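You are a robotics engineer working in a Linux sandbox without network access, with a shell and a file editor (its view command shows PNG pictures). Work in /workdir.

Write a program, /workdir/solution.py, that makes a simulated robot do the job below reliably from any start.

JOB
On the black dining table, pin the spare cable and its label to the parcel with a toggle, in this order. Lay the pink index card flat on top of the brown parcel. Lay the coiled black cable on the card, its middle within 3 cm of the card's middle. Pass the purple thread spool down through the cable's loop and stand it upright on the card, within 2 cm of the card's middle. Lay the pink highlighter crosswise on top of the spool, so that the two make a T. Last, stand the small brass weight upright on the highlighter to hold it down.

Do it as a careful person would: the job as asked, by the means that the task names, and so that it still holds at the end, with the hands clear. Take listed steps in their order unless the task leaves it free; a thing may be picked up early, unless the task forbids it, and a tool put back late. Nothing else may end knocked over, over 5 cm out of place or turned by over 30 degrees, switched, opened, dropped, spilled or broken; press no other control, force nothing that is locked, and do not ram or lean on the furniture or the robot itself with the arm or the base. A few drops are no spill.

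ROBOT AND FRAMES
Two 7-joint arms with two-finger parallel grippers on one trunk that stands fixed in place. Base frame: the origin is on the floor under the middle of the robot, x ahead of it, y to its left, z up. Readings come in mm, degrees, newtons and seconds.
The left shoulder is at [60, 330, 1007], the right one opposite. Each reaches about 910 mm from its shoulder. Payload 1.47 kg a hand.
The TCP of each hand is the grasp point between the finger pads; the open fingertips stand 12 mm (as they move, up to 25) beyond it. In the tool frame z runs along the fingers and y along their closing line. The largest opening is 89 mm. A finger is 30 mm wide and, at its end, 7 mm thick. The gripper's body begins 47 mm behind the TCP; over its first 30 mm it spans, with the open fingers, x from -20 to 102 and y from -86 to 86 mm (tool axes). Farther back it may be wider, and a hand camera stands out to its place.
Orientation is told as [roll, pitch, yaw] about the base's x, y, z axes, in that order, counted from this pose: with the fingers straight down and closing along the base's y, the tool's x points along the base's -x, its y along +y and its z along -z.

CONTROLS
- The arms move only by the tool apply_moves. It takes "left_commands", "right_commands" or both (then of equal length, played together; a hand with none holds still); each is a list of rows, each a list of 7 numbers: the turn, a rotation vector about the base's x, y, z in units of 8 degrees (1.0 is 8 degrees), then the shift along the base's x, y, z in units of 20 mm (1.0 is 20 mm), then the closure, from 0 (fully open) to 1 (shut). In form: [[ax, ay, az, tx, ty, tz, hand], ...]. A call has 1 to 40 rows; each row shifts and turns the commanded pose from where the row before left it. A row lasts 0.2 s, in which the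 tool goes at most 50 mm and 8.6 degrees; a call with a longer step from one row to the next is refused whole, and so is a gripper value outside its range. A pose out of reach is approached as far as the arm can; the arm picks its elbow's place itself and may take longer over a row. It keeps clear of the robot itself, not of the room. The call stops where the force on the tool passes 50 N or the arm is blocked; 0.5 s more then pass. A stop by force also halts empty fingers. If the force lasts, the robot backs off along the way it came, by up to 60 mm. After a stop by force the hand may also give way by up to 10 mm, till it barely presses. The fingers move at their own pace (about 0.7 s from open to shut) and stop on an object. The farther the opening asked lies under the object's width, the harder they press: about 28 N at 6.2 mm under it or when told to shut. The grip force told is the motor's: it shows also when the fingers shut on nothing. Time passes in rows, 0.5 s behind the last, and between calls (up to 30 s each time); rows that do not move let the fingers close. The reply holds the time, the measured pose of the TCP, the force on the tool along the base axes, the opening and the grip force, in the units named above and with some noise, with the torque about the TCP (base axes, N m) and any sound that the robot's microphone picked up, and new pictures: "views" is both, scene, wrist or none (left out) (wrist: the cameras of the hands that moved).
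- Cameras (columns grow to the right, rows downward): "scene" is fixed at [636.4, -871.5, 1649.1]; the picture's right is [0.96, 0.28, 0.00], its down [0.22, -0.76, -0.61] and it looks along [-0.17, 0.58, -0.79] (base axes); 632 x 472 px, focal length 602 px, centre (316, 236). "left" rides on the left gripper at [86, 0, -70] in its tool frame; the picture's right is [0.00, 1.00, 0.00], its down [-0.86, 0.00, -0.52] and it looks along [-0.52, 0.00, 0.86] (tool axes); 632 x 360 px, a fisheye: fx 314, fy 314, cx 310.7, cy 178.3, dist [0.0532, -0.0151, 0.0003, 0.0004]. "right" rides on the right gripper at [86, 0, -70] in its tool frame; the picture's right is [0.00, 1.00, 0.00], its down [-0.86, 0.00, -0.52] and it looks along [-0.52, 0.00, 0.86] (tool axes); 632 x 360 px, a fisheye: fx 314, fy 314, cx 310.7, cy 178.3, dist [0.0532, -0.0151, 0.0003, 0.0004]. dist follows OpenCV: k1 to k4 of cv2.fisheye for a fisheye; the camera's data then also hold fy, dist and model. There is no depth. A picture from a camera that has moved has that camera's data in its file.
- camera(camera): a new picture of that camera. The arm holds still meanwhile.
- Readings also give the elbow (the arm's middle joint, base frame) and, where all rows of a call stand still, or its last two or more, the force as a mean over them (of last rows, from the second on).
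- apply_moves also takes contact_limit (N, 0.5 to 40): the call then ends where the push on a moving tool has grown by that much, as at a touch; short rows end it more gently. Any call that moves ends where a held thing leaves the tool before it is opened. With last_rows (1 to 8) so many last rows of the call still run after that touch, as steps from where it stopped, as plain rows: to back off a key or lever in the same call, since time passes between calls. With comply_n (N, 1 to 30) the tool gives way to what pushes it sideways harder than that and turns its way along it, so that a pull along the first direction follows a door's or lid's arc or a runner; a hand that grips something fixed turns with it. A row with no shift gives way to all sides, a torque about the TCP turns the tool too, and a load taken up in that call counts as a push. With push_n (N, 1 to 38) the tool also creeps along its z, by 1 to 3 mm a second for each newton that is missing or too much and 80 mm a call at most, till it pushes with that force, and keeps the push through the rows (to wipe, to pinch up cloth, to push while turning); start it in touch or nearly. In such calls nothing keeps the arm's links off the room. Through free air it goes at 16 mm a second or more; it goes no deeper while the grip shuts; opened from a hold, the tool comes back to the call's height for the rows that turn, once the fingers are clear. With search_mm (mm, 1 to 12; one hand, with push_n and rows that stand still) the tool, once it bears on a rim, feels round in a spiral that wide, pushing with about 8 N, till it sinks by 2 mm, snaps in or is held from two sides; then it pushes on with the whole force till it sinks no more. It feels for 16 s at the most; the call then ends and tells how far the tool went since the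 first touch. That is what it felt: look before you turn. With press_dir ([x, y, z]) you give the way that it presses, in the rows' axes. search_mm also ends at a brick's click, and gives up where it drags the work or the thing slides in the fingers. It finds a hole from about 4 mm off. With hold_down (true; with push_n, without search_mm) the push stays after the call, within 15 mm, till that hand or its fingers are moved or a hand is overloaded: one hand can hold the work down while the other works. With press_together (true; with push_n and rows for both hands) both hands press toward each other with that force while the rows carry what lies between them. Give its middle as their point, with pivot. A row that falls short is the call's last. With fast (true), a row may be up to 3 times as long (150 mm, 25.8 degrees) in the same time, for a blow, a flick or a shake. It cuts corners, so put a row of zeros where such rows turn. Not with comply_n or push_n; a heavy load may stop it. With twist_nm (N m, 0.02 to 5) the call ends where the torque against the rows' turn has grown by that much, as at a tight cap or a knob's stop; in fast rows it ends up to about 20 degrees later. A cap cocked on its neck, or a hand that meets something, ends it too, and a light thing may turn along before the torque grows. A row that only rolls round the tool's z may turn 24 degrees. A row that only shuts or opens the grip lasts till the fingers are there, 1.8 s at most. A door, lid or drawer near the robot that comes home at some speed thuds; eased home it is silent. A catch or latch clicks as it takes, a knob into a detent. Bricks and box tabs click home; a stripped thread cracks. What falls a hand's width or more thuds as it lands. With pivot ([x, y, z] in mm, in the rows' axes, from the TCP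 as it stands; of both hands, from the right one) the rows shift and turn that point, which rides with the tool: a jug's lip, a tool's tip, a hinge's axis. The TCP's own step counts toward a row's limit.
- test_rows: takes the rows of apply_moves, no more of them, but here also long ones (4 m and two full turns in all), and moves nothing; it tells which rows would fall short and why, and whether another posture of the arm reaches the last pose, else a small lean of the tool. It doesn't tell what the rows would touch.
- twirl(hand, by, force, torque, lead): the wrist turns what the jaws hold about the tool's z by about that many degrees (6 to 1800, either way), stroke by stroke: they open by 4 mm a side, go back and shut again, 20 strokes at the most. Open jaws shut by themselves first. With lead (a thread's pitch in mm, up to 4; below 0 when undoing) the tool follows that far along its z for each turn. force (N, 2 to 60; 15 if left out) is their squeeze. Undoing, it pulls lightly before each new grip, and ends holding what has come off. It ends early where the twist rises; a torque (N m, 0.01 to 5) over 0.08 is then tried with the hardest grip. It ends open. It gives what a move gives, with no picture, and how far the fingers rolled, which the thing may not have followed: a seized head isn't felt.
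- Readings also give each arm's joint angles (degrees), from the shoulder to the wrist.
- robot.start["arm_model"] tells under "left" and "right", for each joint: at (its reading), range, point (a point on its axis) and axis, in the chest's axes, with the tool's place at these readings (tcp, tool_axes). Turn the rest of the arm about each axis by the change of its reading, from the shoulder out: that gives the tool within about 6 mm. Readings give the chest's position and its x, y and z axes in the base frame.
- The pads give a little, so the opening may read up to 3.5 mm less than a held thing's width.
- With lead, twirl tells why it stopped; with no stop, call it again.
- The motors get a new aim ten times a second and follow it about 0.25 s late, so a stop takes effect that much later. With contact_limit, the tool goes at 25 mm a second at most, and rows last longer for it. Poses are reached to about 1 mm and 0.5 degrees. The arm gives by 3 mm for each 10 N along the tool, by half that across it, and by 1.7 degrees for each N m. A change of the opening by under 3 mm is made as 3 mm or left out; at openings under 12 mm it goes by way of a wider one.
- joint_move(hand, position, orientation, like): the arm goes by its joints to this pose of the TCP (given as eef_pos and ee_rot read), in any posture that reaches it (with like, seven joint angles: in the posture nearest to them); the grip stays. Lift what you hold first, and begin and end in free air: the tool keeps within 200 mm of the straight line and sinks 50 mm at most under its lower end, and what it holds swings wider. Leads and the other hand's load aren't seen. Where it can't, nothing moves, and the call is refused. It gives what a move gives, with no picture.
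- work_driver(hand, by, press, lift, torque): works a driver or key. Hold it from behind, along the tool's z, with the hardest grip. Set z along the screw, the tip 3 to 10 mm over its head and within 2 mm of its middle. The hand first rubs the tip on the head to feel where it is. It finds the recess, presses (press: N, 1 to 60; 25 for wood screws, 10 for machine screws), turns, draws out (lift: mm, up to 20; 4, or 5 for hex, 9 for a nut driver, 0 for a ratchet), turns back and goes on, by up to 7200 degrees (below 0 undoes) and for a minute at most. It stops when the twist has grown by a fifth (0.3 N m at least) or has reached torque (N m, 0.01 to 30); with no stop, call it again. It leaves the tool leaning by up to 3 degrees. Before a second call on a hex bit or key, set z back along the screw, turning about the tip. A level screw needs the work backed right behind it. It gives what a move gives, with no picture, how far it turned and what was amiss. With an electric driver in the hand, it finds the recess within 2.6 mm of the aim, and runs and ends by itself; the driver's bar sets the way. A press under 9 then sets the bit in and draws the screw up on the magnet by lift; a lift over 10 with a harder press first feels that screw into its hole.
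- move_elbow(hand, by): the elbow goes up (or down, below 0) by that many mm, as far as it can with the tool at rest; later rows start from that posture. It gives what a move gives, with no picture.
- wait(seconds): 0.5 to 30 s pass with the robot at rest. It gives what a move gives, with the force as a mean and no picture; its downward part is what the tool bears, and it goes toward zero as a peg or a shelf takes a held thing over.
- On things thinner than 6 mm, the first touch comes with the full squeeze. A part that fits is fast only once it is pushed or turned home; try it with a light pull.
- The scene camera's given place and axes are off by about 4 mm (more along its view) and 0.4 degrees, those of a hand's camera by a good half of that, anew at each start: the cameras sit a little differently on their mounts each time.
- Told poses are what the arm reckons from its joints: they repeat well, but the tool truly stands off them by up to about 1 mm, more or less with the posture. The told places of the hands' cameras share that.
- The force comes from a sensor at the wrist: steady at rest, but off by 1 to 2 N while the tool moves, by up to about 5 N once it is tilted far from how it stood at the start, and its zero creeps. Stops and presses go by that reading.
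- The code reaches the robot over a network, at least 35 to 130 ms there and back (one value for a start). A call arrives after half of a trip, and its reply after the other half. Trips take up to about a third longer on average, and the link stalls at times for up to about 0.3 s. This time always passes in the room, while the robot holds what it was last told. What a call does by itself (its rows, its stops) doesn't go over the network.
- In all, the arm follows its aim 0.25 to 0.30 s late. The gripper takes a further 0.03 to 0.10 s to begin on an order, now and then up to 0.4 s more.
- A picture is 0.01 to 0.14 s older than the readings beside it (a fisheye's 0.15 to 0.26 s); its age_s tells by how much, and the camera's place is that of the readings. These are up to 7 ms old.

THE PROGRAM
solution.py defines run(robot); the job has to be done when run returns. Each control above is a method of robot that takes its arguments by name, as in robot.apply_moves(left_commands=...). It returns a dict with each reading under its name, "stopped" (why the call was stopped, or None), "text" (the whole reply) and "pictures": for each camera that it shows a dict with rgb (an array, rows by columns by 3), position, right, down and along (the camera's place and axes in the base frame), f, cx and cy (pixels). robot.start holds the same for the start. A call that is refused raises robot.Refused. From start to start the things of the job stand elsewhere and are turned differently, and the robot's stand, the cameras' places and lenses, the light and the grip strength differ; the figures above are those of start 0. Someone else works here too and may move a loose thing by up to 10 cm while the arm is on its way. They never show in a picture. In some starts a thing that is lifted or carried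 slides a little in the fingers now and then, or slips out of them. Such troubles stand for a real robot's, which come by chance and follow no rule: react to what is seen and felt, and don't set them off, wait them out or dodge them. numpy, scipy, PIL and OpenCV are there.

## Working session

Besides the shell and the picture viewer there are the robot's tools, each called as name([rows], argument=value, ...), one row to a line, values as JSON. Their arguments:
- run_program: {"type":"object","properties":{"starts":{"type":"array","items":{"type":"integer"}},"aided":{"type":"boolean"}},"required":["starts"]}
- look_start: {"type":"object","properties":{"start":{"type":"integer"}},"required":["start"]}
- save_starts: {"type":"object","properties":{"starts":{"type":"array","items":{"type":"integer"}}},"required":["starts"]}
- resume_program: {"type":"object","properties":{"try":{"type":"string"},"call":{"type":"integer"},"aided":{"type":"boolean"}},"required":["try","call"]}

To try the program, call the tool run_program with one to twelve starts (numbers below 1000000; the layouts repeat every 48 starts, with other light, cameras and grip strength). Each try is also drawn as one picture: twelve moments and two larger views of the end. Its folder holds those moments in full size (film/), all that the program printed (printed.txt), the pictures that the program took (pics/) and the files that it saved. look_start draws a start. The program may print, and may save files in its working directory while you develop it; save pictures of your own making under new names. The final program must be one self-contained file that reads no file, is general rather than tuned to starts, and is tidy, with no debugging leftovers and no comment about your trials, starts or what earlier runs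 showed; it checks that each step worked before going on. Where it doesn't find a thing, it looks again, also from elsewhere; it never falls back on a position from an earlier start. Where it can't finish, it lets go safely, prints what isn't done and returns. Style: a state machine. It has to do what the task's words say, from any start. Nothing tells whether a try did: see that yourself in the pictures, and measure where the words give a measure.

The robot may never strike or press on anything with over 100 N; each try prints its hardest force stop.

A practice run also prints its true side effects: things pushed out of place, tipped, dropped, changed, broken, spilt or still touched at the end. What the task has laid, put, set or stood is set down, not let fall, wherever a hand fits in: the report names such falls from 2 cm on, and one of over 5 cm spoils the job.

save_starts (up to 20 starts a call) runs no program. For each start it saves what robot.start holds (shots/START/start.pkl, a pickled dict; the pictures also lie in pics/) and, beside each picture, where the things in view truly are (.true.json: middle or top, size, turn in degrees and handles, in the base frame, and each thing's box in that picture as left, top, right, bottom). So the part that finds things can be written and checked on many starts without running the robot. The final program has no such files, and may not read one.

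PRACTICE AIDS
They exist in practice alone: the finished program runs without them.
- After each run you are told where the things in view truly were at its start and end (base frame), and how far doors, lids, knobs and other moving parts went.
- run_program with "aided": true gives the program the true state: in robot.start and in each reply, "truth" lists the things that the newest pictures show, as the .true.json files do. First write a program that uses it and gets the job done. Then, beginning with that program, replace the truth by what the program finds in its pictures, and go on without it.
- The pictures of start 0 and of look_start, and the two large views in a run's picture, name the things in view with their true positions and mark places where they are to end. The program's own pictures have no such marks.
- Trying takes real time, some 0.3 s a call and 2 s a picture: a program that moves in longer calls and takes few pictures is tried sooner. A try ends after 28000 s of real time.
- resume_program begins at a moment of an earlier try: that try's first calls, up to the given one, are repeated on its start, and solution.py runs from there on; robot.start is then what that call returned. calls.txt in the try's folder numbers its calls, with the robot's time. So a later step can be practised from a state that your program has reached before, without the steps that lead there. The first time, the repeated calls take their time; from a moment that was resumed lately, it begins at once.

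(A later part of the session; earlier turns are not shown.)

```bash
cd /workdir/dev; cat plan.py
```

```text
# ---------------------------------------------------------------- planning

BEAM_FRONT, BEAM_HALF_LENGTH = 170.0, 450.0
LAMP_DEPTH, LAMP_HEADROOM, CHAIR_DEPTH = 550.0, 215.0, 260.0
LEANS, RIGHTING_LEANS = (31.0, 20.0, 42.0, 52.0), (-20.0, 70.0, -28.0, 62.0)
HOVER = 22.0


@dataclass(frozen=True)
class Grip:
    """The openings before, in and after a hold, and the heights of the pads' lowest corner and middle on the thing."""
    opening: float
    width: float
    squeeze: float
    release: float
    low: float
    middle: float


GRIPS = {CARD: Grip(26, 2, 0, 26, 0, 0), CABLE: Grip(34, 14, 5, 27, 2, 13), SPOOL: Grip(52, 29.5, 24, 40, 19, 33),
         PEN: Grip(40, 16, 11, 24, 1.5, 8.5), WEIGHT: Grip(40, 19, 14, 23, 3, 12),
         LYING_SPOOL: Grip(52, 29, 22, 40, 2, 15), LYING_WEIGHT: Grip(40, 19, 14, 28, 1.5, 9.5)}


class Scene:
    """The table and the things known to be on it."""

    def __init__(self, table):
        self.table, self.things = table, {}

    def free_space(self, points):
        """The distance of points from the table, the robot's beam, the lamp far back and the chairs at the sides."""
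        over, beyond, depth = points[..., 2] - TABLE_TOP, self.table.clearance(points), self.table.depth(points)
        beam = np.maximum(points[..., 0] - BEAM_FRONT, np.abs(points[..., 1]) - BEAM_HALF_LENGTH)
        return np.min([np.maximum(over, beyond), np.maximum(over, beam),
                       np.maximum(LAMP_DEPTH - depth, LAMP_HEADROOM - over),
                       np.max([CHAIR_DEPTH - depth, 100 - beyond, over - 250], 0)], 0)

    def room(self, pose, gap, apart_from=()):
        """How close the hand at this pose comes to the things."""
        points, needs = hand_points(gap)
        points = pose.out(points)
        return min([(thing.distance(points) - needs).min() for thing in self.things.values()
                    if thing.kind not in apart_from and apart(thing.p, pose.p) < 350], default=np.inf)

    def posture(self, arm, pose, gap):
        """The cost of an arm's easiest posture at a pose, and that posture; the cost is infinite where there is none."""
        points, needs = hand_points(gap)
        if (self.free_space(pose.out(points)) < needs).any():
            return np.inf, None
        joints, elbows, wrists = arm.chain.postures(pose)
        links = np.stack([wrists, (wrists + elbows) / 2, elbows])
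        stretch = np.linalg.norm(wrists - arm.chain.shoulder, axis=1) - arm.chain.length
        costs = (1300 - elbows[:, 2]) / 8 + np.abs(joints) @ [0, 0, 0.15, 0, 0.15, 0, 0.1] + np.maximum(stretch + 40, 0)
        costs[(self.free_space(links) < 70).any(0) | (wrists[:, 0] < 120)] = np.inf
        return (costs.min(), joints[costs.argmin()]) if np.isfinite(costs).any() else (np.inf, None)

    def cost(self, arm, poses, gap, apart_from=()):
        """What it costs to take an arm through these poses: more where it is stretched or near other things."""
        room = min(self.room(pose, gap, apart_from) for pose in poses)
        if room < 3:
            return np.inf
        return max(self.posture(arm, pose, gap)[0] for pose in poses) + 4 * max(0, 14 - room)

    def headroom(self, points):
        """How far these points have to rise to pass over what is near them, and over any small thing that is moved there."""
        loose = [thing.top for thing in self.things.values() if not thing.raised and thing.kind is not PARCEL]
        rises = [max([TABLE_TOP + MARKER.height, *loose]) + 8 - points[:, 2].min()]
        for thing in self.things.values():
            near = thing.clearance(points) < 25
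            rises += [thing.top + 12 - points[near, 2].min()] if near.any() else []
        return max(rises)

    def overpass(self, arm, goal):
        """Poses from above an arm's hand to above a goal. A load goes no higher than it has to."""
        count = 2 + int(max(apart(arm.pose.p, goal.p) / 30, np.linalg.norm(arm.pose.turn_to(goal)) / 7.5))
        poses = [arm.pose.toward(goal, share) for share in np.linspace(0, 1, count)]
        heights = np.array([pose.p[2] + self.headroom(arm.outermost(pose)) for pose in poses])
        exact = [0, -1] if arm.load else range(count)
        heights[exact] = np.maximum(heights[exact], [poses[i].p[2] for i in exact])
        heights = (heights - 25 * np.abs(np.arange(count) - np.arange(count)[:, None])).max(1)
        return [Pose(at_height(pose.p, z), pose.R) for pose, z in zip(poses, heights)]

    def viewpoint(self, arms, point, distance=240.0, turned=0.0):
        """An arm and a pose from which it sees a point ahead of its fingers, and as nearly from above as may be."""
        options = []
        for arm, lean, aside in itertools.product(arms, (25, 31, 40, 50, 60), (0, -30, 30)):
            heading = arm.bearing(point) + turned + aside
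            eye = point - distance * leaning(heading, lean - CAMERA_TILT + 12)[:, 2]
            pose = with_camera_at(eye, heading, lean)
            cost = self.posture(arm, pose, OPEN)[0] + 2 * abs(lean - 25) + abs(aside) / 3 + 25 * arm.parked
            options.append((cost, (arm, pose)))
        return cheapest(options)

    def free_spots(self, kind, reserved):
        """Places on the table with room around them for a thing and for the hand."""
        spots = self.table.front.out(lattice(np.arange(70, 420, 35), np.arange(-350, 351, 35), [0]))
        others = [thing for other, thing in self.things.items() if other is not kind]
        room = np.min([thing.clearance(spots) for thing in (*others, future_pile(self, kind), *reserved)], 0)
        return spots[room > 45 + (kind.length + kind.overhang) / 2]


def with_camera_at(eye, heading, lean):
    return Pose(eye - leaning(heading, lean) @ CAMERA_ON_TOOL.p, leaning(heading, lean))


def cheapest(options):
    """The best of options that come as (cost, option), or None if none is possible."""
    cost, best = min(options, key=lambda option: option[0], default=(np.inf, None))
    return best if np.isfinite(cost) else None


def pad_pose(heading, lean, grip):
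    """The tool's pose that centres its pads on the upright line through the origin."""
    axes, rise, angle = leaning(heading, lean), grip.middle - grip.low, np.radians(abs(lean))
    back = rise * np.tan(angle)
    ahead = min(rise / np.tan(angle), 2 * FINGER_HALF_WIDTH / np.cos(angle) - back)
    corner = axes @ [-FINGER_HALF_WIDTH * np.sign(lean), 0, tip_reach(grip.width)]
    return Pose(UP * grip.low - way(heading) * np.sign(lean) * (ahead - back) / 2 - corner, axes)


def plain_holds(kind):
    """The tool's poses in a thing's frame: along what is long, round what stands, on the cable's loop."""
    for lean in LEANS:
        if kind is CABLE:
            poses = [pad_pose(angle + side, lean, GRIPS[kind]) + way(angle) * 27
                     for angle in range(60, 226, 15) for side in (-90, 90)]
        else:
            poses = [pad_pose(heading, lean, GRIPS[kind]) for heading in range(0, 360, 180 if kind.period else 15)]
        yield abs(lean - CAMERA_TILT) / 2, [(pose, Thing(kind, pose.inverse())) for pose in poses]


def righting_holds(lying):
    """Holds on a toppled thing that leave the fingers clear of the table both as it lies and as it stands."""
    kind = next(upright for upright in TOPPLED if TOPPLED[upright] is lying)
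    for lean in RIGHTING_LEANS:
        axes, down = leaning(0, lean), np.sign(lean)
        tips = lattice([-FINGER_HALF_WIDTH, FINGER_HALF_WIDTH], [0], [tip_reach(kind.width)]) @ axes.T
        pose = Pose([down * (kind.width / 2 - 1.5 - (down * tips[:, 0]).max()), 0,
                     max(1, kind.height - 33) - tips[:, 2].min()], axes)
        foot = Pose([(lying.overhang - lying.length) / 2, 0, lying.level], about(1, 90) @ about(2, 90 - 90 * down))
        ends = [Pose(np.zeros(3), about(2, turn)) for turn in np.arange(0, 360, lying.period)]
        yield 0, [(end @ foot @ pose, Thing(kind, pose.inverse())) for end in ends]


def tool_heading(pose):
    return heading_of(pose.R[:, 1]) + 90


@dataclass
class Carry:
    """An arm, its hold in a thing's frame, the thing in the tool's frame, and the goals that it can be taken to."""
    arm: Arm
    hold: Pose
    load: Thing
    goals: list


def ranked_goals(scene, arm, load, goals):
    """Of the (cost, pose) that goals(arm, load) gives those in reach, with the cost of the posture, the best one first."""
    options = []
    for cost, goal in goals(arm, load):
        pose = goal @ load.pose.inverse()
        options.append((cost + max(scene.posture(arm, at, GRIPS[load.kind].release)[0] for at in (pose, pose + UP * 40)), goal))
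    return sorted((option for option in options if np.isfinite(option[0])), key=lambda option: option[0])


def plan_carry(scene, arms, thing, goals, holds=plain_holds):
    """The best way to take a thing to one of its goals."""
    grip, options = GRIPS[thing.kind], []
    exempt = [other.kind for other in scene.things.values() if other is thing or other.top < thing.p[2] + 1]
    for arm, (lean_cost, choices) in itertools.product(arms, holds(thing.kind)):
        picks = []
        for hold, load in choices:
            pose = thing.pose @ hold
            aside = abs(wrap(tool_heading(pose) - arm.bearing(pose.p)))
            if aside < 115 or thing.toppled:
                picks.append((scene.cost(arm, [pose, pose + UP * 50], grip.opening, exempt) + aside / 5, hold, load))
        for pick_cost, hold, load in sorted(picks, key=lambda pick: pick[0])[:6 if thing.kind.period else 1]:
            ranked = ranked_goals(scene, arm, load, goals) if np.isfinite(pick_cost) else []
            if ranked:
                options.append((lean_cost + pick_cost + ranked[0][0], Carry(arm, hold, load, [goal for _, goal in ranked])))
    return cheapest(options)


def future_pile(scene, kind):
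    """The room that the pile takes up by the time that this kind of thing is fetched."""
    height = {CABLE: 37, SPOOL: 51, PEN: 77}.get(kind, 94)
    return standing(Kind("pile", 156, 156, height, 0, 0), scene.things[PARCEL].p)


def hemmed_in(scene, arms, kind):
    """Whether the hands can get at a thing now, but could not once the pile has grown beside it."""
    thing, pile, later = scene.things[kind], future_pile(scene, kind), Scene(scene.table)
    later.things = {**scene.things, pile.kind: pile}
    now, then = (plan_carry(state, arms, thing, lambda arm, load: [(0, thing.pose)]) for state in (scene, later))
    return bool(now and not then)


def facing(arm, load, point, asides=range(-60, 61, 15)):
    """Poses of a load at a point, with the hand about in line with its arm, and what that costs."""
    yaw = arm.bearing(point) - tool_heading(load.pose.inverse())
    return [(abs(aside) / 5, Pose(point, about(2, yaw + aside))) for aside in asides]


# ---------------------------------------------------------------- planning for the card

BITE, PINCH_BACK = 15.0, 40.0
SLIDE_GAP, SLIDE_PUSH = 56, 8.0


@dataclass(frozen=True)
class Pinch:
    """A level hold on one side of the card, counted in quarter turns, off that side's middle and askew to it."""
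    side: int
    offset: float
    roll: float
    skew: float = 0.0

    @property
    def depth(self):
        return (CARD.length, CARD.width)[self.side % 2]

    @property
    def frame(self):
        """In the card's frame: x leads from the held side across the card."""
        return Pose(np.zeros(3), about(2, 90 * self.side))

    @property
    def hold(self):
        tip = np.array([BITE - self.depth / 2, self.offset, CARD.height / 2])
        return self.frame @ Pose(tip - way(self.skew) * tip_reach(CARD.height), leaning(self.skew, 90, self.roll))

    def approach(self, card):
        """The tool's poses at a card: above, before and on its side."""
        pose = card @ self.hold
        before = pose + pose.R[:, 2] * -PINCH_BACK
        return [before + UP * 130, before, pose]

    def laying(self, on_parcel, parcel, pitch):
        """The tool's poses that lay the card: its far side is set on the parcel, and the near one let down on a finger."""
        frame, gap, slope = parcel.pose @ on_parcel @ self.frame, GRIPS[CARD].release, np.radians(pitch)
        line = frame.out(lattice(np.arange(0, self.depth / 2), [0], [0]))
        foot = apart(line[parcel.clearance(line) < -16][-1], frame.p)
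        tipped = frame @ Pose([foot, 0, 0], about(1, pitch)) @ Pose([-self.depth / 2, 0, 0], np.eye(3))
        touch = tipped @ self.frame.inverse() @ self.hold
        resting = tipped.out([-self.depth / 2, 0, CARD.height / 2 - gap / 2])
        lowest = 2.5 + FINGER_THICKNESS * np.cos(slope) + (BITE + FINGER_HALF_WIDTH * abs(np.radians(self.skew))) * np.sin(slope)
        heights = np.linspace(resting[2] - frame.p[2], lowest, 4)[1:]
        feet = (foot, foot, self.depth / 2)
        arc = [touch + (frame.out([x - np.sqrt(self.depth ** 2 - z ** 2), 0, z]) - resting) for x, z in zip(feet, heights)]
        return [touch, *arc, arc[-1] + frame.R[:, 0] * -(BITE + 15)]


def pinches(skews):
    return [Pinch(side, share * ((CARD.width, CARD.length)[side % 2] / 2 - 20), roll, skew)
            for side in range(4) for share in (0, -0.5, 0.5, -1, 1) for roll in (-90, 90) for skew in skews]


def plan_layings(scene, arm, pinch):
    """The ways to lay a pinched card, the best one first: the cost, the card's pose on the parcel, and the pitch."""
    parcel, options = scene.things[PARCEL], []
    for turn, pitch in itertools.product(range(0, 360, 30), (45, 36)):
        aside = abs(wrap(parcel.yaw + turn + 90 * pinch.side - arm.bearing(parcel.p)))
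        if aside < 100:
            on_parcel = Pose(UP * PARCEL.height, about(2, turn))
            touch, *_, away = pinch.laying(on_parcel, parcel, pitch)
            askew = 0 if turn % 180 == 0 else 40 if turn % 90 == 0 else 70
            cost = scene.cost(arm, [touch + UP * HOVER, away], GRIPS[CARD].release, [CARD, PARCEL])
            options.append((cost + askew + aside / 4 + 45 - pitch, on_parcel, pitch))
    return sorted((option for option in options if np.isfinite(option[0])), key=lambda option: option[0])


class CardPlanner:
    """Finds how to pinch the card where it overhangs the table, or else how to slide it to such a place."""
    CELL, TURN = 10.0, 15.0

    def __init__(self, scene, arms, finger_margin):
        self.scene, self.arms, self.card, self.margin = scene, arms, scene.things[CARD], finger_margin
        self.laying = functools.lru_cache(None)(
            lambda arm, pinch: next((cost for cost, *_ in plan_layings(scene, arm, pinch)), np.inf))

    def finger_room(self, card, pinch):
        corners = [[x, 0, tip_reach(CARD.height)] for x in (-FINGER_HALF_WIDTH, FINGER_HALF_WIDTH)]
        return self.scene.table.clearance((card @ pinch.hold).out(corners)).min() - self.margin

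    def pinch_cost(self, arm, card, pinch):
        cost = self.scene.cost(arm, pinch.approach(card), GRIPS[CARD].opening, [CARD])
        if np.isfinite(cost):
            cost += self.laying(arm, replace(pinch, offset=0.0)) + abs(pinch.offset) / 2 + 3 * abs(pinch.skew)
        return cost

    def pinch_here(self):
        """An arm and a pinch for the card as it lies."""
        rooms = [(self.finger_room(self.card.pose, pinch), pinch) for pinch in pinches((0, -8, 8, -16, 16))]
        return cheapest((self.pinch_cost(arm, self.card.pose, pinch) + 5 * max(0, 3.5 - room), (arm, pinch))
                        for room, pinch in rooms if room > 0 for arm in self.arms)

    def rim_places(self):
        """Poses of the card at the near and right rims that leave room for a pinch, with their own costs."""
        table = self.scene.table
        for rim, turn, pinch in itertools.product(table.rims[:2], np.arange(-90, 90, self.TURN), pinches([0])):
            card = Pose(rim.p, about(2, self.card.yaw + turn))
            tool = card @ pinch.hold
            if tool.R[:, 2] @ rim.R[:, 0] > -0.3:
                continue
            inset = min(rim.into(tool.out([x, 0, tip_reach(CARD.height)]))[0]
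                        for x in (-FINGER_HALF_WIDTH, FINGER_HALF_WIDTH)) - self.margin - 5.5
            for along in np.arange(-450, 451, 30):
                place = card + rim.R @ [-inset, along, 0]
                support = -table.clearance(place.p)
                if support > 12 and inset > 12 and table.depth(place.p) < CHAIR_DEPTH - 40:
                    yield 3 * max(0, 26 - support) + abs(pinch.offset) / 2, place, pinch

    def chart(self):
        """The card's poses on a grid about its present one, and its distance from other things at each of them."""
        table = self.scene.table
        depth, across, _ = table.front.into(self.card.p)
        xs, ys = (np.arange(low + (start - low) % self.CELL, high, self.CELL)
                  for low, high, start in ((0, max(depth + 60, 450), depth), (-450, 450, across)))
        spots = table.front.out(np.stack(np.meshgrid(xs, ys, [0.0], indexing="ij"), -1)[:, :, 0])
        yaws = self.card.yaw + np.arange(-90, 90, self.TURN)
        rooms = {}
        for kind, thing in self.scene.things.items():
            if kind is not CARD:
                rim = thing.hull[:len(kind.outline):2, :2] @ [1, 1j]
                local = (rim - (spots[..., :2] @ [1, 1j])[..., None, None]) * np.exp(-1j * np.radians(yaws))[:, None]
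                rooms[kind] = CARD.clearance(local.real, local.imag).min(-1)
        return spots, yaws, rooms

    def slide(self):
        """The card's pose after the next slide, the things that are in its way, and its whole path to the rim."""
        spots, yaws, rooms = self.chart()
        tolls = 1 + sum(np.clip(22 - room, 0, 18) / 6 + (room < 4) * (40 if kind in GRIPS else 4000)
                        for kind, room in rooms.items())
        tolls += 4000 * (self.scene.table.clearance(spots) > -8)[..., None]
        nodes = np.arange(tolls.size).reshape(tolls.shape)
        links = [(nodes[:-1], nodes[1:], 1), (nodes[:, :-1], nodes[:, 1:], 1), (nodes[:-1, :-1], nodes[1:, 1:], 1.41),
                 (nodes[1:, :-1], nodes[:-1, 1:], 1.41), (nodes, np.roll(nodes, 1, 2), 6)]
        a, b, lengths = (np.concatenate(parts) for parts in zip(*[
            (a.ravel(), b.ravel(), np.full(a.size, length)) for a, b, length in links]))
        graph = sparse.csr_matrix((lengths * (tolls.flat[a] + tolls.flat[b]), (a, b)), (nodes.size, nodes.size))

        def node_of(pose):
            i, j = np.unravel_index(np.linalg.norm(spots - at_height(pose.p, TABLE_TOP), axis=-1).argmin(), spots.shape[:2])
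            return nodes[i, j, np.abs(wrap(yaws - heading_of(pose.R[:, 0]), 180)).argmin()]

        costs, before = sparse.csgraph.dijkstra(graph, False, node_of(self.card.pose), True)
        best, goal = np.inf, None
        for cost, place, pinch in sorted(((cost + costs[node_of(place)], place, pinch)
                                          for cost, place, pinch in self.rim_places()), key=lambda option: option[0]):
            if cost + 120 > best:
                break
            cost += min(self.pinch_cost(arm, place, pinch) for arm in self.arms)
            if cost < best:
                best, goal = cost, place
        if goal is None:
            raise Trouble("there is no place at the table's rim to take the card from")
        path = [node_of(goal)]
        while before[path[0]] >= 0:
            path.insert(0, before[path[0]])
        poses = [Pose(spots[i, j], about(2, yaws[k])) for i, j, k in zip(*np.unravel_index(path, nodes.shape))][1:-1] + [goal]
        least = {kind: room.flat[path].min() for kind, room in rooms.items()}
        blockers = [kind for kind, room in rooms.items() if least[kind] < min(4, room.flat[path[0]]) and kind in GRIPS]
        return self.straight_leg(poses, least), blockers, poses

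    def straight_leg(self, poses, least):
        """The last of the path's poses that the card gets to in one straight slide, with no less room than the path."""
        for pose in poses[::-1]:
            turn = wrap(heading_of(pose.R[:, 0]) - self.card.yaw, 180)
            end = Pose(pose.p, about(2, self.card.yaw + turn))
            steps = [Thing(CARD, self.card.pose.toward(end, share)) for share in np.linspace(0.1, 1, 16)]
            if pose is poses[0] or apart(pose.p, self.card.p) < 220 and all(
                    step.clearance(self.scene.things[kind].hull).min() > min(room, 16) - 2
                    for kind, room in least.items() for step in steps):
                return end


def plan_slide(scene, arms, card, end):
    """An arm and its poses on the card at the start and the end of a slide."""
    options = []
    for arm, lean, aside in itertools.product(arms, (8, 20, 32, 45), range(-45, 46, 15)):
        middle = card.pose.toward(end, 0.5)
        axes = leaning(arm.bearing(middle.p) + aside, lean)
        corner = axes @ [-FINGER_HALF_WIDTH, 0, tip_reach(SLIDE_GAP)]
        hold = middle.inverse() @ Pose(middle.p + UP * CARD.height - corner, axes)
        poses = [card.pose @ hold, middle @ hold, end @ hold]
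        beneath = [CARD, PARCEL] if card.raised else [CARD]
        cost = scene.cost(arm, poses + [poses[0] + UP * 50, poses[2] + UP * 50], SLIDE_GAP, beneath)
        options.append((cost + lean / 2 + abs(aside) / 5 + 20 * arm.parked, (arm, hold)))
    return cheapest(options)
```

```bash
cd /workdir/dev; sed -n 1,300p job.py
```

```text
# ---------------------------------------------------------------- the job

ORDER = (CARD, CABLE, SPOOL, PEN, WEIGHT)
SURVEY_ORDER = (PARCEL, CARD, MARKER, PEN, CABLE, SPOOL, WEIGHT)
ELBOW_UP = np.array([0.0, 0, 0, 90, 0, 60, 0])
SWING_HEIGHT = TABLE_TOP + 210
CABLE_MIDDLE = (19.5, -2.5, 0)


class State(enum.Enum):
    (SURVEY, LOCATE, SLIDE_CARD, PINCH_CARD, LAY_CARD, GRASP, SET_DOWN, BALANCE, CHECK, RECOVER, GIVE_UP, RETREAT,
     DONE) = range(13)


def sure_match(kind):
    return {CABLE: 0.35, LYING_SPOOL: 0.4, LYING_WEIGHT: 0.4}.get(kind, 0.55)


def stray(kind, last_seen):
    """A stand-in for a thing that has fallen, until it is found again."""
    return standing(kind, at_height(last_seen.p, TABLE_TOP), last_seen.yaw, match=0.0)


class Job:
    """The state machine: each state is a method that returns the next one."""

    def __init__(self, robot):
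        self.robot, self.arms, self.scene = robot, [Arm(robot, side) for side in SIDES], None
        self.done = []              # the things that have been seen to be in their places, in order
        self.errand = CARD          # the thing that is being handled
        self.blocker = None         # a thing that has to make way for the card
        self.card_path = []         # where the card is going to be slid
        self.arm, self.goal = None, None
        self.pinch, self.pinched_at, self.finger_margin = None, None, 4.5
        self.pen_arm, self.pen_hold, self.trim = None, None, 0.0
        self.visits = Counter()

    def run(self):
        state = State.SURVEY
        while state is not State.DONE:
            self.visits[state, len(self.done)] += 1
            if self.visits[state, len(self.done)] > (8 if state in (State.RECOVER, State.BALANCE) else 24):
                state = State.GIVE_UP
            try:
                log(self, state)
                state = getattr(self, state.name.lower())()
            except (Trouble, self.robot.Refused) as trouble:
                print(f"{self.errand.name}: {trouble}")
                way_out = State.GIVE_UP if isinstance(trouble, Lost) else State.RECOVER
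                state = {State.GIVE_UP: State.RETREAT, State.RETREAT: State.DONE}.get(state, way_out)
        left = [kind.name for kind in ORDER if kind not in self.done]
        print("Not in place: " + ", ".join(left) if left else "All five things are in place.")

    @property
    def things(self):
        return self.scene.things

    @property
    def wanted(self):
        return ORDER[len(self.done)]

    @property
    def pile(self):
        """What is thought to be on the parcel, rightly or not, from the bottom up."""
        return [kind for kind in ORDER if kind in self.things and self.things[kind].raised]

    # Getting about

    def park(self, arm):
        if not arm.parked:
            self.go(arm, Pose([330, 1.35 * arm.chain.shoulder[1], 1060], leaning(0, CAMERA_TILT)))
            arm.parked = True

    def travel(self, arm, goal, then=(), by_joints=False):
        for other in self.arms:
            if other is not arm:
                self.park(other)
        self.go(arm, goal, then, by_joints)

    def gets_to(self, arm, goal, then):
        """Whether an arm gets to a pose, and on through the poses `then`, without a change of its posture."""
        return arm.can_follow([*self.scene.overpass(arm, goal)[::3], goal, *then])

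    def go(self, arm, goal, then=(), by_joints=False):
        """Up, across and down to a pose, in a posture from which the arm can go on through the poses `then`."""
        route = self.scene.overpass(arm, goal)
        if by_joints or not self.gets_to(arm, goal, then):
            posture = self.scene.posture(arm, [goal, *then][-1], round(float(arm.gap)))[1]
            height = max(SWING_HEIGHT, arm.pose.p[2], *(pose.p[2] + 70 for pose in route))
            ends = [Pose(at_height(pose.p, height), pose.R)
                    + way(arm.bearing(pose.p)) * min(0, 690 - apart(pose.p, arm.chain.shoulder)) for pose in (arm.pose, goal)]
            arm.move(route[0], ends[0], step=30)
            arm.swing(ends[1], ELBOW_UP if posture is None else posture)
            route = route[-1:]
            if not arm.can_follow([*route, goal, *then]):
                raise Trouble(f"the {arm.side} arm cannot get there")
        for leg in (route[:1], route[1:], [goal]):
            if leg and (np.linalg.norm(leg[-1].p - arm.pose.p) > 2 or np.linalg.norm(arm.pose.turn_to(leg[-1])) > 1):
                arm.move(*leg)

    # Looking

    def look_at(self, point, turned=0.0, distance=240.0):
        found = self.scene.viewpoint([arm for arm in self.arms if not arm.load], point, distance, turned)
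        if not found:
            raise Trouble("no camera can get a view of that place")
        arm, pose = found
        self.travel(arm, pose)
        return arm.look()

    def vacancy(self, kind):
        """A test of where on the table a thing of this kind could be."""
        def allowed(points):
            free = (self.scene.table.clearance(points) < -3) & (self.scene.table.depth(points) < LAMP_DEPTH + 90)
            for other, thing in self.things.items():
                if other is not kind and not thing.raised:
                    free &= thing.clearance(points) > min(kind.width / 2, 20) - 6
            return free
        return allowed

    def search_table(self, views, kinds):
        for kind in kinds:
            self.things.pop(kind, None)
        for kind in kinds:
            finds = [search(views, guise, self.scene.table.front.out([260, 0, 0]), 560, 2.5, self.vacancy(kind))
                     for guise in guises(kind)]
            thing = max(finds, key=lambda find: find.match)
            if thing.match > 0.6 * sure_match(thing.kind):
                self.things[kind] = thing

    def refresh(self, view, kind, reach=14.0, strictness=1.0):
        """Measures a thing anew where it is thought to be; tells whether it is there."""
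        known = self.things[kind]
        if known.kind is WEIGHT and known.raised:
            thing = yellow_disc(view, known)
        else:
            thing = search([view], known.kind, known.p, reach, 1.0, yaw=known.yaw, swing=10)
        log_seen(self, thing, reach)
        if thing.match > strictness * sure_match(known.kind):
            self.things[kind] = thing
        return self.things[kind] is thing

    def seek(self, view, kind):
        """Searches for a thing around its last place, on the table and on the parcel; tells whether it is there."""
        places = [(at_height(self.things[kind].p, TABLE_TOP), 130, self.vacancy(kind))]
        if kind in ORDER and PARCEL in self.things:
            base = self.things[CARD if CARD in self.done else PARCEL]
            places.append((at_height(base.p, base.top), 70, lambda spots: base.clearance(spots) < 0))
        finds = [search([view], guise, foot, reach, 1.5, allowed) for foot, reach, allowed in places for guise in guises(kind)]
        thing = max(finds, key=lambda find: find.match - sure_match(find.kind))
        log_seen(self, thing, 130)
        if thing.match > sure_match(thing.kind):
            self.things[kind] = thing
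        return self.things[kind] is thing

    def tell_stance(self, kind):
        """Tells by views from two sides whether a thing stands or lies."""
        foot = self.things[kind].p
        views = [self.look_at(foot + UP * kind.level, turned, 200) for turned in (-35, 35)]
        upright, lying = (search(views, guise, foot, 20, 1.0) for guise in guises(kind))
        log_note(self, f"stance {upright.match:.2f} {lying.match:.2f}")
        self.things[kind] = lying if lying.match + 0.15 > upright.match else upright

    def find(self, kind):
        """Looks at a thing from close by; if it is not there, looks from other sides, and then over the whole table."""
        for attempt in range(3):
            for turned in (0, 45) if kind in self.things else ():
                view = self.look_at(self.things[kind].p + UP * kind.level, turned)
                if self.refresh(view, kind) or self.seek(view, kind):
                    for other, thing in list(self.things.items()):
                        if other is not kind and not thing.raised and apart(thing.p, self.things[kind].p) < 150:
                            self.refresh(view, other)
                    if kind in TOPPLED and (self.things[kind].toppled or self.things[kind].match < 0.68):
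                        self.tell_stance(kind)
                    return view
            if attempt < 2:
                spots = lattice([90, 260, 430], [-290, -100, 100, 290], [0]) + [40 * attempt, 30 * attempt, 0]
                self.search_table([self.look_at(spot, 30 * attempt, 330) for spot in self.scene.table.front.out(spots)], [kind])
        raise Lost(f"the {kind.name} is nowhere to be seen")

    def follow_pile(self, view):
        """Moves the whole pile to where this view shows its card; returns that motion."""
        card = self.things[CARD]
        seen = search([view], CARD, card.p, 10, 1.0, yaw=card.yaw, swing=3)
        log_note(self, f"follow {seen.match:.2f} {np.round(seen.p - card.p, 1)} {seen.yaw - card.yaw:.1f}")
        if seen.match < 0.18:
            seen = search([view], CARD, card.p, 110, 1.5, yaw=card.yaw, swing=45)
            log_note(self, f"follow wide {seen.match:.2f} {np.round(seen.p - card.p, 1)}")
            seen = seen if seen.match > 0.3 else card
        motion = seen.pose @ card.pose.inverse()
        for kind in (PARCEL, *self.pile):
            self.things[kind].pose = motion @ self.things[kind].pose
        return motion

    def study_load(self, arm, view):
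        """Measures how the hand holds the cable or the spool, which have to be set down in a narrow place."""
        carried = arm.carried
        if carried.kind is CABLE:
            seen = search([view], CABLE, carried.p, 12, 0.7, yaw=carried.yaw, swing=8)
        else:
            seen = yellow_disc(view, carried)
        log_note(self, f"in hand {seen.match:.2f} {np.round(about(2, -tool_heading(arm.pose)) @ (seen.p - carried.p), 2)} {seen.yaw - carried.yaw:.1f} gap {arm.gap}")
        if seen.match > 0.8 * sure_match(carried.kind):
            arm.load.pose = arm.pose.inverse() @ seen.pose

    def miss(self, view, pen):
        """How far the pen's axis lies to the side of the hand's load."""
        sideways = self.arm.sideways
        centred = pen.pose + sideways * ((self.arm.carried.p - pen.p) @ sideways)
        return pen_offset(view, centred) * np.sign(centred.R[:, 1] @ sideways)

    # Where things belong

    def in_place(self, kind):
        thing, card = self.things[kind], self.things[CARD]
        if kind is CARD:
            return apart(thing.p, self.things[PARCEL].p) < 20
        if kind is CABLE:
            return apart(thing.pose.out(CABLE_MIDDLE), card.p) < 26 and apart(thing.p, card.p) < 16
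        if kind is SPOOL:
            return not thing.toppled and apart(thing.p, card.p) < 17 and apart(thing.p, self.things[CABLE].p) < 14
        support, leeway = (self.things[SPOOL], 12) if kind is PEN else (self.things[PEN], 20)
        return bool(self.pen_arm) and apart(thing.p, support.p) < leeway and abs(thing.p[2] - support.top) < 8

    def next_errand(self):
        """The thing to handle next: one that lies wrongly on the pile, one that has to be moved first, or the wanted one."""
        if self.pile != self.done:
            return self.pile[-1]
        early = (kind for kind in ORDER[1:]
                 if not self.done and kind in self.things and hemmed_in(self.scene, self.arms, kind))
        return self.blocker or next(early, self.wanted)

    def pile_goals(self, arm, load):
        """Where the thing that is wanted next may go on the pile."""
        card = self.things[CARD]
        if load.kind is CABLE:
            return [(cost + 15 * abs(goal.R[:, 0] @ card.pose.R[:, 1]), goal + goal.R[:, 0] * -6)
                    for cost, goal in facing(arm, load, at_height(card.p, card.top))]
        if load.kind is SPOOL:
            loop = self.things[CABLE].p
            middle = card.p + (loop - card.p) * min(1, 12 / (apart(card.p, loop) + 1e-6))
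            return facing(arm, load, at_height(middle, card.top))
        spool = self.things[SPOOL]
        if load.kind is PEN:
            weight = self.things.get(WEIGHT)
            relay = 60 * bool(weight and apart(weight.p, arm.chain.shoulder) > 800)
            return [(2 * cost + relay, goal) for cost, goal in facing(arm, load, at_height(spool.p, spool.top))]
        pen, hold = self.things[PEN], load.pose.inverse()
        tool = min((pen.pose @ Pose(np.zeros(3), about(2, turn)) @ self.pen_hold for turn in (0, 180)),
                   key=lambda pose: abs(wrap(tool_heading(pose) - arm.bearing(pen.p))))
        goal = Pose(pen.pose.out([pen.pose.into(spool.p)[0] / 2, 0, PEN.height]),
                    about(2, tool_heading(tool) - tool_heading(hold)))
        return [(np.linalg.norm((goal @ hold).turn_to(tool)), goal)] if arm is self.pen_arm else []

    def table_goals(self, arm, load):
        """Free places on the table that both arms reach."""
        spots = self.scene.free_spots(self.errand, [Thing(CARD, pose) for pose in self.card_path])
        costs = np.max([np.linalg.norm(spots - other.chain.shoulder, axis=1) for other in self.arms], 0) / 2
        return [(costs[i] + cost, goal) for i in np.argsort(costs)[:4]
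                for cost, goal in facing(arm, load, spots[i], range(-60, 61, 30))
                if self.scene.room(goal @ load.pose.inverse(), GRIPS[load.kind].opening, guises(self.errand)) > 8]

    def choose_goal(self, arm, goals):
        """Takes the first of these goals that spares the load a swing high through the air."""
        hold = arm.load.pose.inverse()
        self.goal = next((goal for goal in goals[:8] if self.gets_to(arm, goal @ hold + UP * HOVER, [goal @ hold])), goals[0])

    def let_go(self, arm):
        """Opens the hand where it is, and draws it up clear of the thing."""
        thing, grip = arm.carried, GRIPS[arm.load.kind]
        self.things[self.errand] = standing(thing.kind, at_height(thing.p, self.goal.p[2]), thing.yaw)
        arm.load = None
        arm.set_gap(grip.release)
        if self.errand in (PEN, WEIGHT):
            arm.set_gap(grip.opening)
        arm.move(arm.aim + UP * (thing.kind.height + 10), step=8)

    def put_down(self, arm):
        """Sets the hand's load on a free place of the table."""
        goals = [goal for _, goal in ranked_goals(self.scene, arm, arm.load, self.table_goals)]
        if not goals:
            raise Trouble("there is no free place for it on the table")
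        self.choose_goal(arm, goals)
        return self.set_down()

    # The states

    def survey(self):
        views = []
        for arm in self.arms if self.visits[State.SURVEY, 0] % 2 else self.arms[::-1]:
            arm.set_gap(OPEN)
            arm.swing(with_camera_at(np.array([400, arm.chain.shoulder[1], 1200]), 0, 22), ELBOW_UP)
            views.append(arm.look())
        self.scene = Scene(Table(views))
        near_rim = np.array([self.scene.table.front.p[0], 0, TABLE_TOP])
        for arm in self.arms:
            side = np.sign(arm.chain.shoulder[1])
            for eye, lean in (([150, 250 * side, 400], 31), ([350, 190 * side, 320], 40)):
                arm.move(with_camera_at(near_rim + eye, 0, lean))
                views.append(arm.look())
```

```bash
cd /workdir/dev; sed -n 301,600p job.py; cat tail.py xlib.py
```

```text
            self.park(arm)
        self.scene.table = Table(views)
        self.search_table(views, SURVEY_ORDER)
        log_survey(self)
        self.find(PARCEL)
        return State.LOCATE

    def locate(self):
        self.errand, self.blocker = self.next_errand(), None
        view = self.find(self.errand)
        if self.errand is not CARD:
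            return State.GRASP
        if self.things[CARD].raised:
            return State.SLIDE_CARD
        self.scene.table.refine(view, self.things[CARD])
        found = CardPlanner(self.scene, self.arms, self.finger_margin).pinch_here()
        if not found:
            return State.SLIDE_CARD
        self.arm, self.pinch = found
        return State.PINCH_CARD

    def slide_card(self):
        card = self.things[CARD]
        if card.raised:
            end = Pose(at_height(self.things[PARCEL].p, card.p[2]), card.pose.R)
        else:
            end, blockers, self.card_path = CardPlanner(self.scene, self.arms, self.finger_margin).slide()
            if blockers:
                self.blocker = blockers[0]
                return State.LOCATE
        found = plan_slide(self.scene, self.arms, card, end)
        if not found:
            raise Trouble("neither hand can slide it from there")
        arm, hold = found
        start, shift, turn = card.pose @ hold, end.p - card.p, card.pose.turn_to(end)[2]
        # The card lags a little behind the fingers.
        finish = Pose(end.p + shift * min(0.15, 6 / (np.linalg.norm(shift) + 1e-6)),
                      about(2, np.clip(turn / 4, -6, 6)) @ end.R) @ hold
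        arm.set_gap(SLIDE_GAP)
        self.travel(arm, start + UP * 30, [start, finish])
        arm.move(start + UP * 7, step=8)
        if not self.refresh(arm.look(), CARD, 10, strictness=0.4):
            return State.LOCATE
        over = arm.feel_down(start, limit=2)
        if over is None or over > 5:
            raise Trouble("the fingers did not come down on it")
        log_note(self, f"slide from {np.round(card.p)} {card.yaw:.0f} to {np.round(end.p)} {heading_of(end.R[:, 0]):.0f} over {over:.1f} lean {np.degrees(np.arccos(-start.R[2, 2])):.0f} h {tool_heading(start):.0f} {arm.side}")
        stopped = arm.drag(finish, SLIDE_PUSH)
        self.things[CARD] = Thing(CARD, Pose(at_height((arm.pose @ hold.inverse()).p, end.p[2]), end.R))
        if stopped:
            raise Trouble(f"the slide was stopped: {stopped}")
        return State.CHECK if card.raised else State.LOCATE

    def pinch_card(self):
        arm, grip = self.arm, GRIPS[CARD]
        self.pinched_at = above, before, pose = self.pinch.approach(self.things[CARD].pose)
        log_note(self, f"{arm.side} {self.pinch}")
        arm.set_gap(grip.opening)
        self.travel(arm, above, [before, pose], by_joints=True)
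        if not self.refresh(arm.look(), CARD, 10, strictness=0.5):
            return State.LOCATE
        arm.move(before, step=20)
        arm.settle(before)
        stopped = arm.play(pose, step=4, contact_limit=3)
        if not stopped:
            arm.set_gap(grip.squeeze)
        log_note(self, f"gap {arm.gap} {stopped}")
        if not arm.holds(grip):
            self.finger_margin = min(self.finger_margin + 5, 20)
            arm.set_gap(grip.opening)
            arm.move(before, above, step=20)
            raise Trouble("the fingers did not get hold of its side")
        arm.load, self.card_path = Thing(CARD, self.pinch.hold.inverse()), []
        del self.things[CARD]
        arm.move(arm.aim + UP * 30, step=8)
        return State.LAY_CARD

    def lay_card(self):
        arm, parcel, hover = self.arm, self.things[PARCEL], UP * 2 * HOVER
        layings = [(self.pinch.laying(on_parcel, parcel, pitch), on_parcel, pitch)
                   for _, on_parcel, pitch in plan_layings(self.scene, arm, self.pinch)]
        if not layings:
            raise Trouble("the parcel is out of this hand's reach")
        path, on_parcel, pitch = next((laying for laying in layings if self.gets_to(arm, laying[0][0] + hover, laying[0])), layings[0])
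        self.travel(arm, path[0] + hover, path)
        view = arm.look()
        arm.check_hold()
        seen = search([view], silhouette(view, parcel), parcel.p, 110, 1.5, yaw=parcel.yaw, swing=40)
        log_seen(self, Thing(PARCEL, seen.pose, seen.match), 110)
        if seen.match < 0.28:
            self.find(PARCEL)
            return State.LAY_CARD
        self.things[PARCEL] = Thing(PARCEL, seen.pose)
        if apart(seen.p, parcel.p) > 10 or abs(wrap(seen.yaw - parcel.yaw)) > 10:
            return State.LAY_CARD
        path = self.pinch.laying(on_parcel, self.things[PARCEL], pitch)
        arm.move(path[0] + hover, step=10)
        over = arm.feel_down(path[0], beyond=3)
        log_note(self, f"over {over} gap {arm.gap} turn {heading_of(on_parcel.R[:, 0]):.0f} pitch {pitch}")
        arm.load, self.things[CARD] = None, Thing(CARD, seen.pose @ on_parcel)
        arm.set_gap(GRIPS[CARD].release)
        arm.move(*path[1:], step=5)
        arm.move(path[-1] + UP * 40, step=15)
        return State.CHECK

    def grasp(self):
        kind, thing = self.errand, self.things[self.errand]
        carry = None
        if thing.toppled:
            carry = plan_carry(self.scene, self.arms, thing, self.table_goals, righting_holds)
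        elif kind is self.wanted:
            carry = plan_carry(self.scene, self.arms, thing, self.pile_goals)
        carry = carry or plan_carry(self.scene, self.arms, thing, self.table_goals)
        if not carry:
            raise Trouble("neither hand can take it where it lies")
        arm, grip, above = carry.arm, GRIPS[thing.kind], UP * (thing.kind.height + 11)
        self.arm, self.goal, pose = arm, carry.goals[0], thing.pose @ carry.hold
        arm.set_gap(grip.opening)
        self.travel(arm, pose + above, [pose])
        if not thing.toppled:
            if not self.refresh(arm.look(), kind, 10, strictness=0.6):
                return State.LOCATE
            pose = Pose(self.things[kind].p, self.things[kind].pose.R if kind.period else thing.pose.R) @ carry.hold
        arm.settle(pose + above)
        if arm.play(pose, step=3, contact_limit=2.5) and arm.pose.p[2] > pose.p[2] + 3:
            raise Trouble("a finger met something on the way down")
        arm.set_gap(grip.squeeze)
        log_note(self, f"gap {arm.gap} err {np.round(arm.pose.p - pose.p, 1)} lean {np.degrees(np.arccos(-pose.R[2, 2])):.0f} heading {tool_heading(pose):.0f} {arm.side} to {np.round(self.goal.p)}")
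        if not arm.holds(grip):
            raise Trouble("the fingers did not shut on it")
        arm.load = Thing(carry.load.kind, carry.load.pose + (pose.p[2] - arm.pose.p[2]) * arm.pose.R[2])
        del self.things[kind]
        if kind is PEN:
            self.pen_arm = None
        arm.move(arm.aim + UP * 20, step=8)
        self.choose_goal(arm, carry.goals)
        return State.SET_DOWN

    def set_down(self):
        arm, kind = self.arm, self.errand
        on_pile = Thing(kind, self.goal).raised
        pose = self.goal @ arm.load.pose.inverse()
        self.travel(arm, pose + UP * HOVER, [pose])
        log_held(self, arm)
        if on_pile:
            view = arm.look()
            arm.check_hold()
            aimed_at, self.goal = self.goal.p, self.follow_pile(view) @ self.goal
            if apart(aimed_at, self.goal.p) > 12:
                return State.SET_DOWN
            if kind in (CABLE, SPOOL):
                self.study_load(arm, view)
            if kind is WEIGHT:
                self.goal += arm.sideways * ((arm.carried.p - self.goal.p) @ arm.sideways + self.miss(view, self.things[PEN]))
            pose = self.goal @ arm.load.pose.inverse()
        arm.settle(pose + UP * HOVER)
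        over = arm.feel_down(pose)
        log_note(self, f"over {over} err {np.round(about(2, -tool_heading(pose)) @ (arm.pose.p - pose.p), 2)}")
        arm.check_hold()
        if on_pile and (over is None or over > 11):
            raise Trouble("it does not come to rest at the right height")
        arm.steady()
        if on_pile and kind is WEIGHT:
            return State.BALANCE
        if on_pile and kind is PEN:
            # The pads centre the pen, so what it seems to be off is the camera's error.
            arm.camera_error += self.miss(arm.look(), arm.carried)
            self.pen_arm, self.pen_hold, self.trim = arm, arm.load.pose.inverse(), 0.0
            log_note(self, f"camera error {arm.camera_error:.2f}")
        self.let_go(arm)
        return State.CHECK

    def balance(self):
        """Brings the weight right over the pen's axis and eases the grip; if it then leans, takes hold of it again."""
        arm, grip, view = self.arm, GRIPS[WEIGHT], self.arm.look()
        for tolerance in np.linspace(0.25, 0.5, 6):
            miss = self.miss(view, self.things[PEN]) + self.trim
            log_note(self, f"miss {miss:.2f} true {true_miss(arm)}")
            if abs(miss) < tolerance:
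                break
            arm.hop_aside(miss)
            arm.steady()
            view = arm.look()
        arm.set_gap(grip.release)
        arm.rest(1.5)
        after = arm.look()
        if stayed_put(view, after, arm.carried):
            self.let_go(arm)
            return State.CHECK
        lean = (yellow_disc(after, arm.carried).p - yellow_disc(view, arm.carried).p) @ arm.sideways
        log_note(self, f"lean {lean:.2f}")
        self.trim -= 0.35 * np.sign(lean)
        arm.set_gap(grip.squeeze)
        arm.check_hold()
        arm.move(arm.aim + UP * 3)
        if arm.feel_down(arm.aim + UP * -3) is None:
            raise Trouble("there is no highlighter under it")
        arm.steady()
        return State.BALANCE

    def check(self):
        """Looks at the pile, and counts as done what is seen to be in its place, from the bottom up."""
        for kind in self.pile[::-1]:
            for turned in (0, 40):
                view = self.look_at(self.things[kind].p + UP * kind.level, turned, 210)
                if CARD in self.done:
                    self.follow_pile(view)
                if self.refresh(view, kind, 25, strictness=0.8):
                    break
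            else:
                print(f"{kind.name}: it is not where it was put")
                self.things[kind] = stray(kind, self.things[kind])
                continue
            for lower in self.pile[:-1]:
                self.refresh(view, lower, strictness=1.2 if lower is SPOOL else 0.6)
            break
        self.done = self.rightly_placed()
        for kind in ORDER:
            if kind in self.things and not self.things[kind].match:
                self.find(kind)
        self.done = self.rightly_placed()
        log_check(self)
        return State.LOCATE if len(self.done) < len(ORDER) else State.RETREAT

    def rightly_placed(self):
        pairs = itertools.takewhile(lambda pair: pair[0] is pair[1] and self.in_place(pair[0]), zip(ORDER, self.pile))
        return [kind for kind, _ in pairs]

    def recover(self):
        """Frees the hands: what they still hold goes on the table, what they have lost is looked for below them."""
        if not self.scene or PARCEL not in self.things:
            return State.SURVEY
        for arm in self.arms:
            arm.rest(1.0)
            if arm.load and not arm.holds(GRIPS[arm.load.kind]):
                lost, arm.load = arm.carried, None
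                arrived = self.errand is not CARD and apart(lost.p, self.goal.p) < 15
                self.things[self.errand] = Thing(lost.kind, self.goal) if arrived else stray(self.errand, lost)
            if not arm.load and not arm.parked and arm.gap < GRIPS[self.errand].opening - 3:
                arm.set_gap(GRIPS[self.errand].opening)
        if self.arm and self.arm.load:
            return State.LAY_CARD if self.errand is CARD else self.put_down(self.arm)
        return State.CHECK

    def give_up(self):
        """Puts back on the table what a hand still holds."""
        arm = self.arm
        if arm and arm.load and self.errand is CARD:
            above, before, pose = self.pinched_at
            self.travel(arm, pose + UP * 30, [pose, before, above])
            arm.move(pose, step=5)
            arm.load = None
            arm.set_gap(GRIPS[CARD].release)
            arm.move(before, above, step=10)
        elif arm and arm.load:
            self.put_down(arm)
        return State.RETREAT

    def retreat(self):
        """Draws the arms back; a hand that could not be freed lets go where it gets to bear on something."""
        for arm in self.arms if self.scene else ():
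            if arm.load:
                arm.play(Pose(at_height(arm.pose.p, TABLE_TOP), arm.pose.R), step=4, contact_limit=2)
                arm.load = None
            if arm.gap < GRIPS[self.errand].opening - 3:
                arm.set_gap(GRIPS[self.errand].opening)
            self.park(arm)
        return State.DONE


def run(robot):
    Job(robot).run()
# ---- development only
NAMES={'index card':CARD,'small parcel':PARCEL,'coiled cable':CABLE,'thread spool':SPOOL,'highlighter':PEN,'brass weight':WEIGHT}
TRUTH={}; CLOCK=[0]; CALLS=[0]; LOG=[]; JOB=[]
def out(*a):
    LOG.append(' '.join(str(x) for x in a)); open('log.txt','a').write(LOG[-1]+'\n')
class Spy:
    def __init__(s,r): s.r=r; s.start=r.start; s.Refused=r.Refused; s.see(r.start)
    def see(s,o):
        CLOCK[0]=o.get('clock',CLOCK[0])
        for t in o.get('truth') or []:
            if t['name'] in NAMES:
                k=NAMES[t['name']]; old=TRUTH.get(k); TRUTH[k]=t
                if old and (np.abs(np.subtract(old['centre'],t['centre'])).max()>(1.5 if not (JOB and any(a.load and a.load.kind is k for a in JOB[0].arms)) else 1e9) or abs(old['tilt']-t['tilt'])>2): out('      T',t['name'],t['centre'],'yaw',t['yaw'],'tilt',t['tilt'],t['foot_top_z'])
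        if o.get('stopped') and 'as much as was asked' not in str(o['stopped']): out('      stop:',o['stopped'])
        for l in str(o.get('text','')).split('\n'):
            if 'sound' in l.lower() or 'microphone' in l.lower(): out('      ',l[:200])
        return o
    def __getattr__(s,n):
        def f(**k):
            CALLS[0]+=1; o=getattr(s.r,n)(**k)
            if n=='test_rows' and 'fall short' in o['text']: out('      test:',o['text'][:260].replace('\n',' '))
            if n=='joint_move': out('      swing to',o[k['hand']+'_joint angles'])
            if n=='camera': out('      pic',CALLS[0],k['camera'])
            return s.see(o)
        return f
def true_p(k):
    t=TRUTH[k]; p=np.array(t['centre'],float)
    return p-about(2,t['yaw'])@[19.5,-2.5,0] if k is CABLE else p
def log(job,state): JOB[:]=[job]; out('%s %s  t=%.0f call %d'%(state.name,job.errand.name,CLOCK[0],CALLS[0]))
def log_note(job,text): out('   ',text)
def log_seen(job,th,reach):
    e=''
    if th.kind in TRUTH and th.match>0.2: e='err %s %.1f'%(np.round((th.p-true_p(th.kind))[:2],1),wrap(th.yaw-TRUTH[th.kind]['yaw'],th.kind.period) if th.kind.period else 0)
    out('    seen',th.kind.name,'r%d'%reach,'m%.2f'%th.match,np.round(th.p),'%.0f'%th.yaw,e)
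def true_miss(arm):
    if PEN not in TRUTH or WEIGHT not in TRUTH: return ''
    return '%.1f'%(np.subtract(TRUTH[PEN]['centre'],TRUTH[WEIGHT]['centre'])@arm.sideways)
def log_held(job,arm):
    k=job.errand
    if k in TRUTH and arm.load.kind is k:
        o=arm.robot.camera(camera=arm.side); t=TRUTH[k]; c=arm.carried
        out('    held off',np.round(about(2,-tool_heading(arm.pose))@(at_height(true_p(k),t['foot_top_z'][0])-c.p),1),'tilt',t['tilt'])
def log_survey(job):
    out('    survey',' '.join('%s %.2f/%s'%(k.name.split()[-1][:5],t.match,'%.0f'%apart(t.p,true_p(k)) if k in TRUTH else '?') for k,t in job.things.items()))
def log_check(job):
    txt=''
    if CARD in TRUTH and PARCEL in TRUTH:
        c=np.array(TRUTH[CARD]['centre'],float); txt='card-parcel %.0f'%apart(c,TRUTH[PARCEL]['centre'])
        for k in job.pile[1:]:
            if k in TRUTH: txt+=' %s %.0f'%(k.name[:5],apart(c,TRUTH[k]['centre']))
    out('    done',len(job.done),txt)
_print=print
def print(*a): out('!!',*a); _print(*a)
def run(robot):
    import time; t0=time.process_time()
    try: Job(Spy(robot)).run()
    except Exception:
        import traceback; out(traceback.format_exc()); raise
    out('end t=%.0f calls %d cpu %.0f'%(CLOCK[0],CALLS[0],time.process_time()-t0))
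def fake_table(near,right,ang=2.0):
    T=Table.__new__(Table); f=Pose([near,0,740],about(2,ang))
    T.rims=[Pose(f.p,about(2,ang+180)),Pose(f.out([70,right-2.4,0]),about(2,ang+270)),Pose(f.out([70,right+895,0]),about(2,ang+90))]
    T.front=Pose(f.out([0,right+446,0]),f.R); return T
def true_thing(k):
    t=TRUTH[k]; return standing(k,at_height(true_p(k),t['foot_top_z'][0]),t['yaw'])
def resumed(robot,start):
    import pickle,json
    robot=Spy(robot); job=Job(robot); job.scene=Scene(fake_table(*pickle.load(open('/workdir/dev/tables.pkl','rb'))[start%48]))
    for t in json.load(open('/workdir/shots/%d/pics/000_scene.true.json'%(start%48)))['things']:
        if t['name'] in NAMES: TRUTH[NAMES[t['name']]]=t
    robot.camera(camera='scene')
    for k in TRUTH: job.things[k]=true_thing(k)
    for a in job.arms: a.parked=abs(a.pose.p[0]-330)<5 and abs(a.pose.p[2]-1060)<5; a.closure=float(1-a.gap/89)
    return job
def rel(k,ref):
    d=true_thing(ref).pose.into(true_thing(k).p); return '%s in %s: %s yaw %.0f tilt %s foot %s'%(k.name,ref.name,np.round(d[:2]),wrap(TRUTH[k]['yaw']-TRUTH[ref]['yaw'],180),TRUTH[k]['tilt'],TRUTH[k]['foot_top_z'])
```

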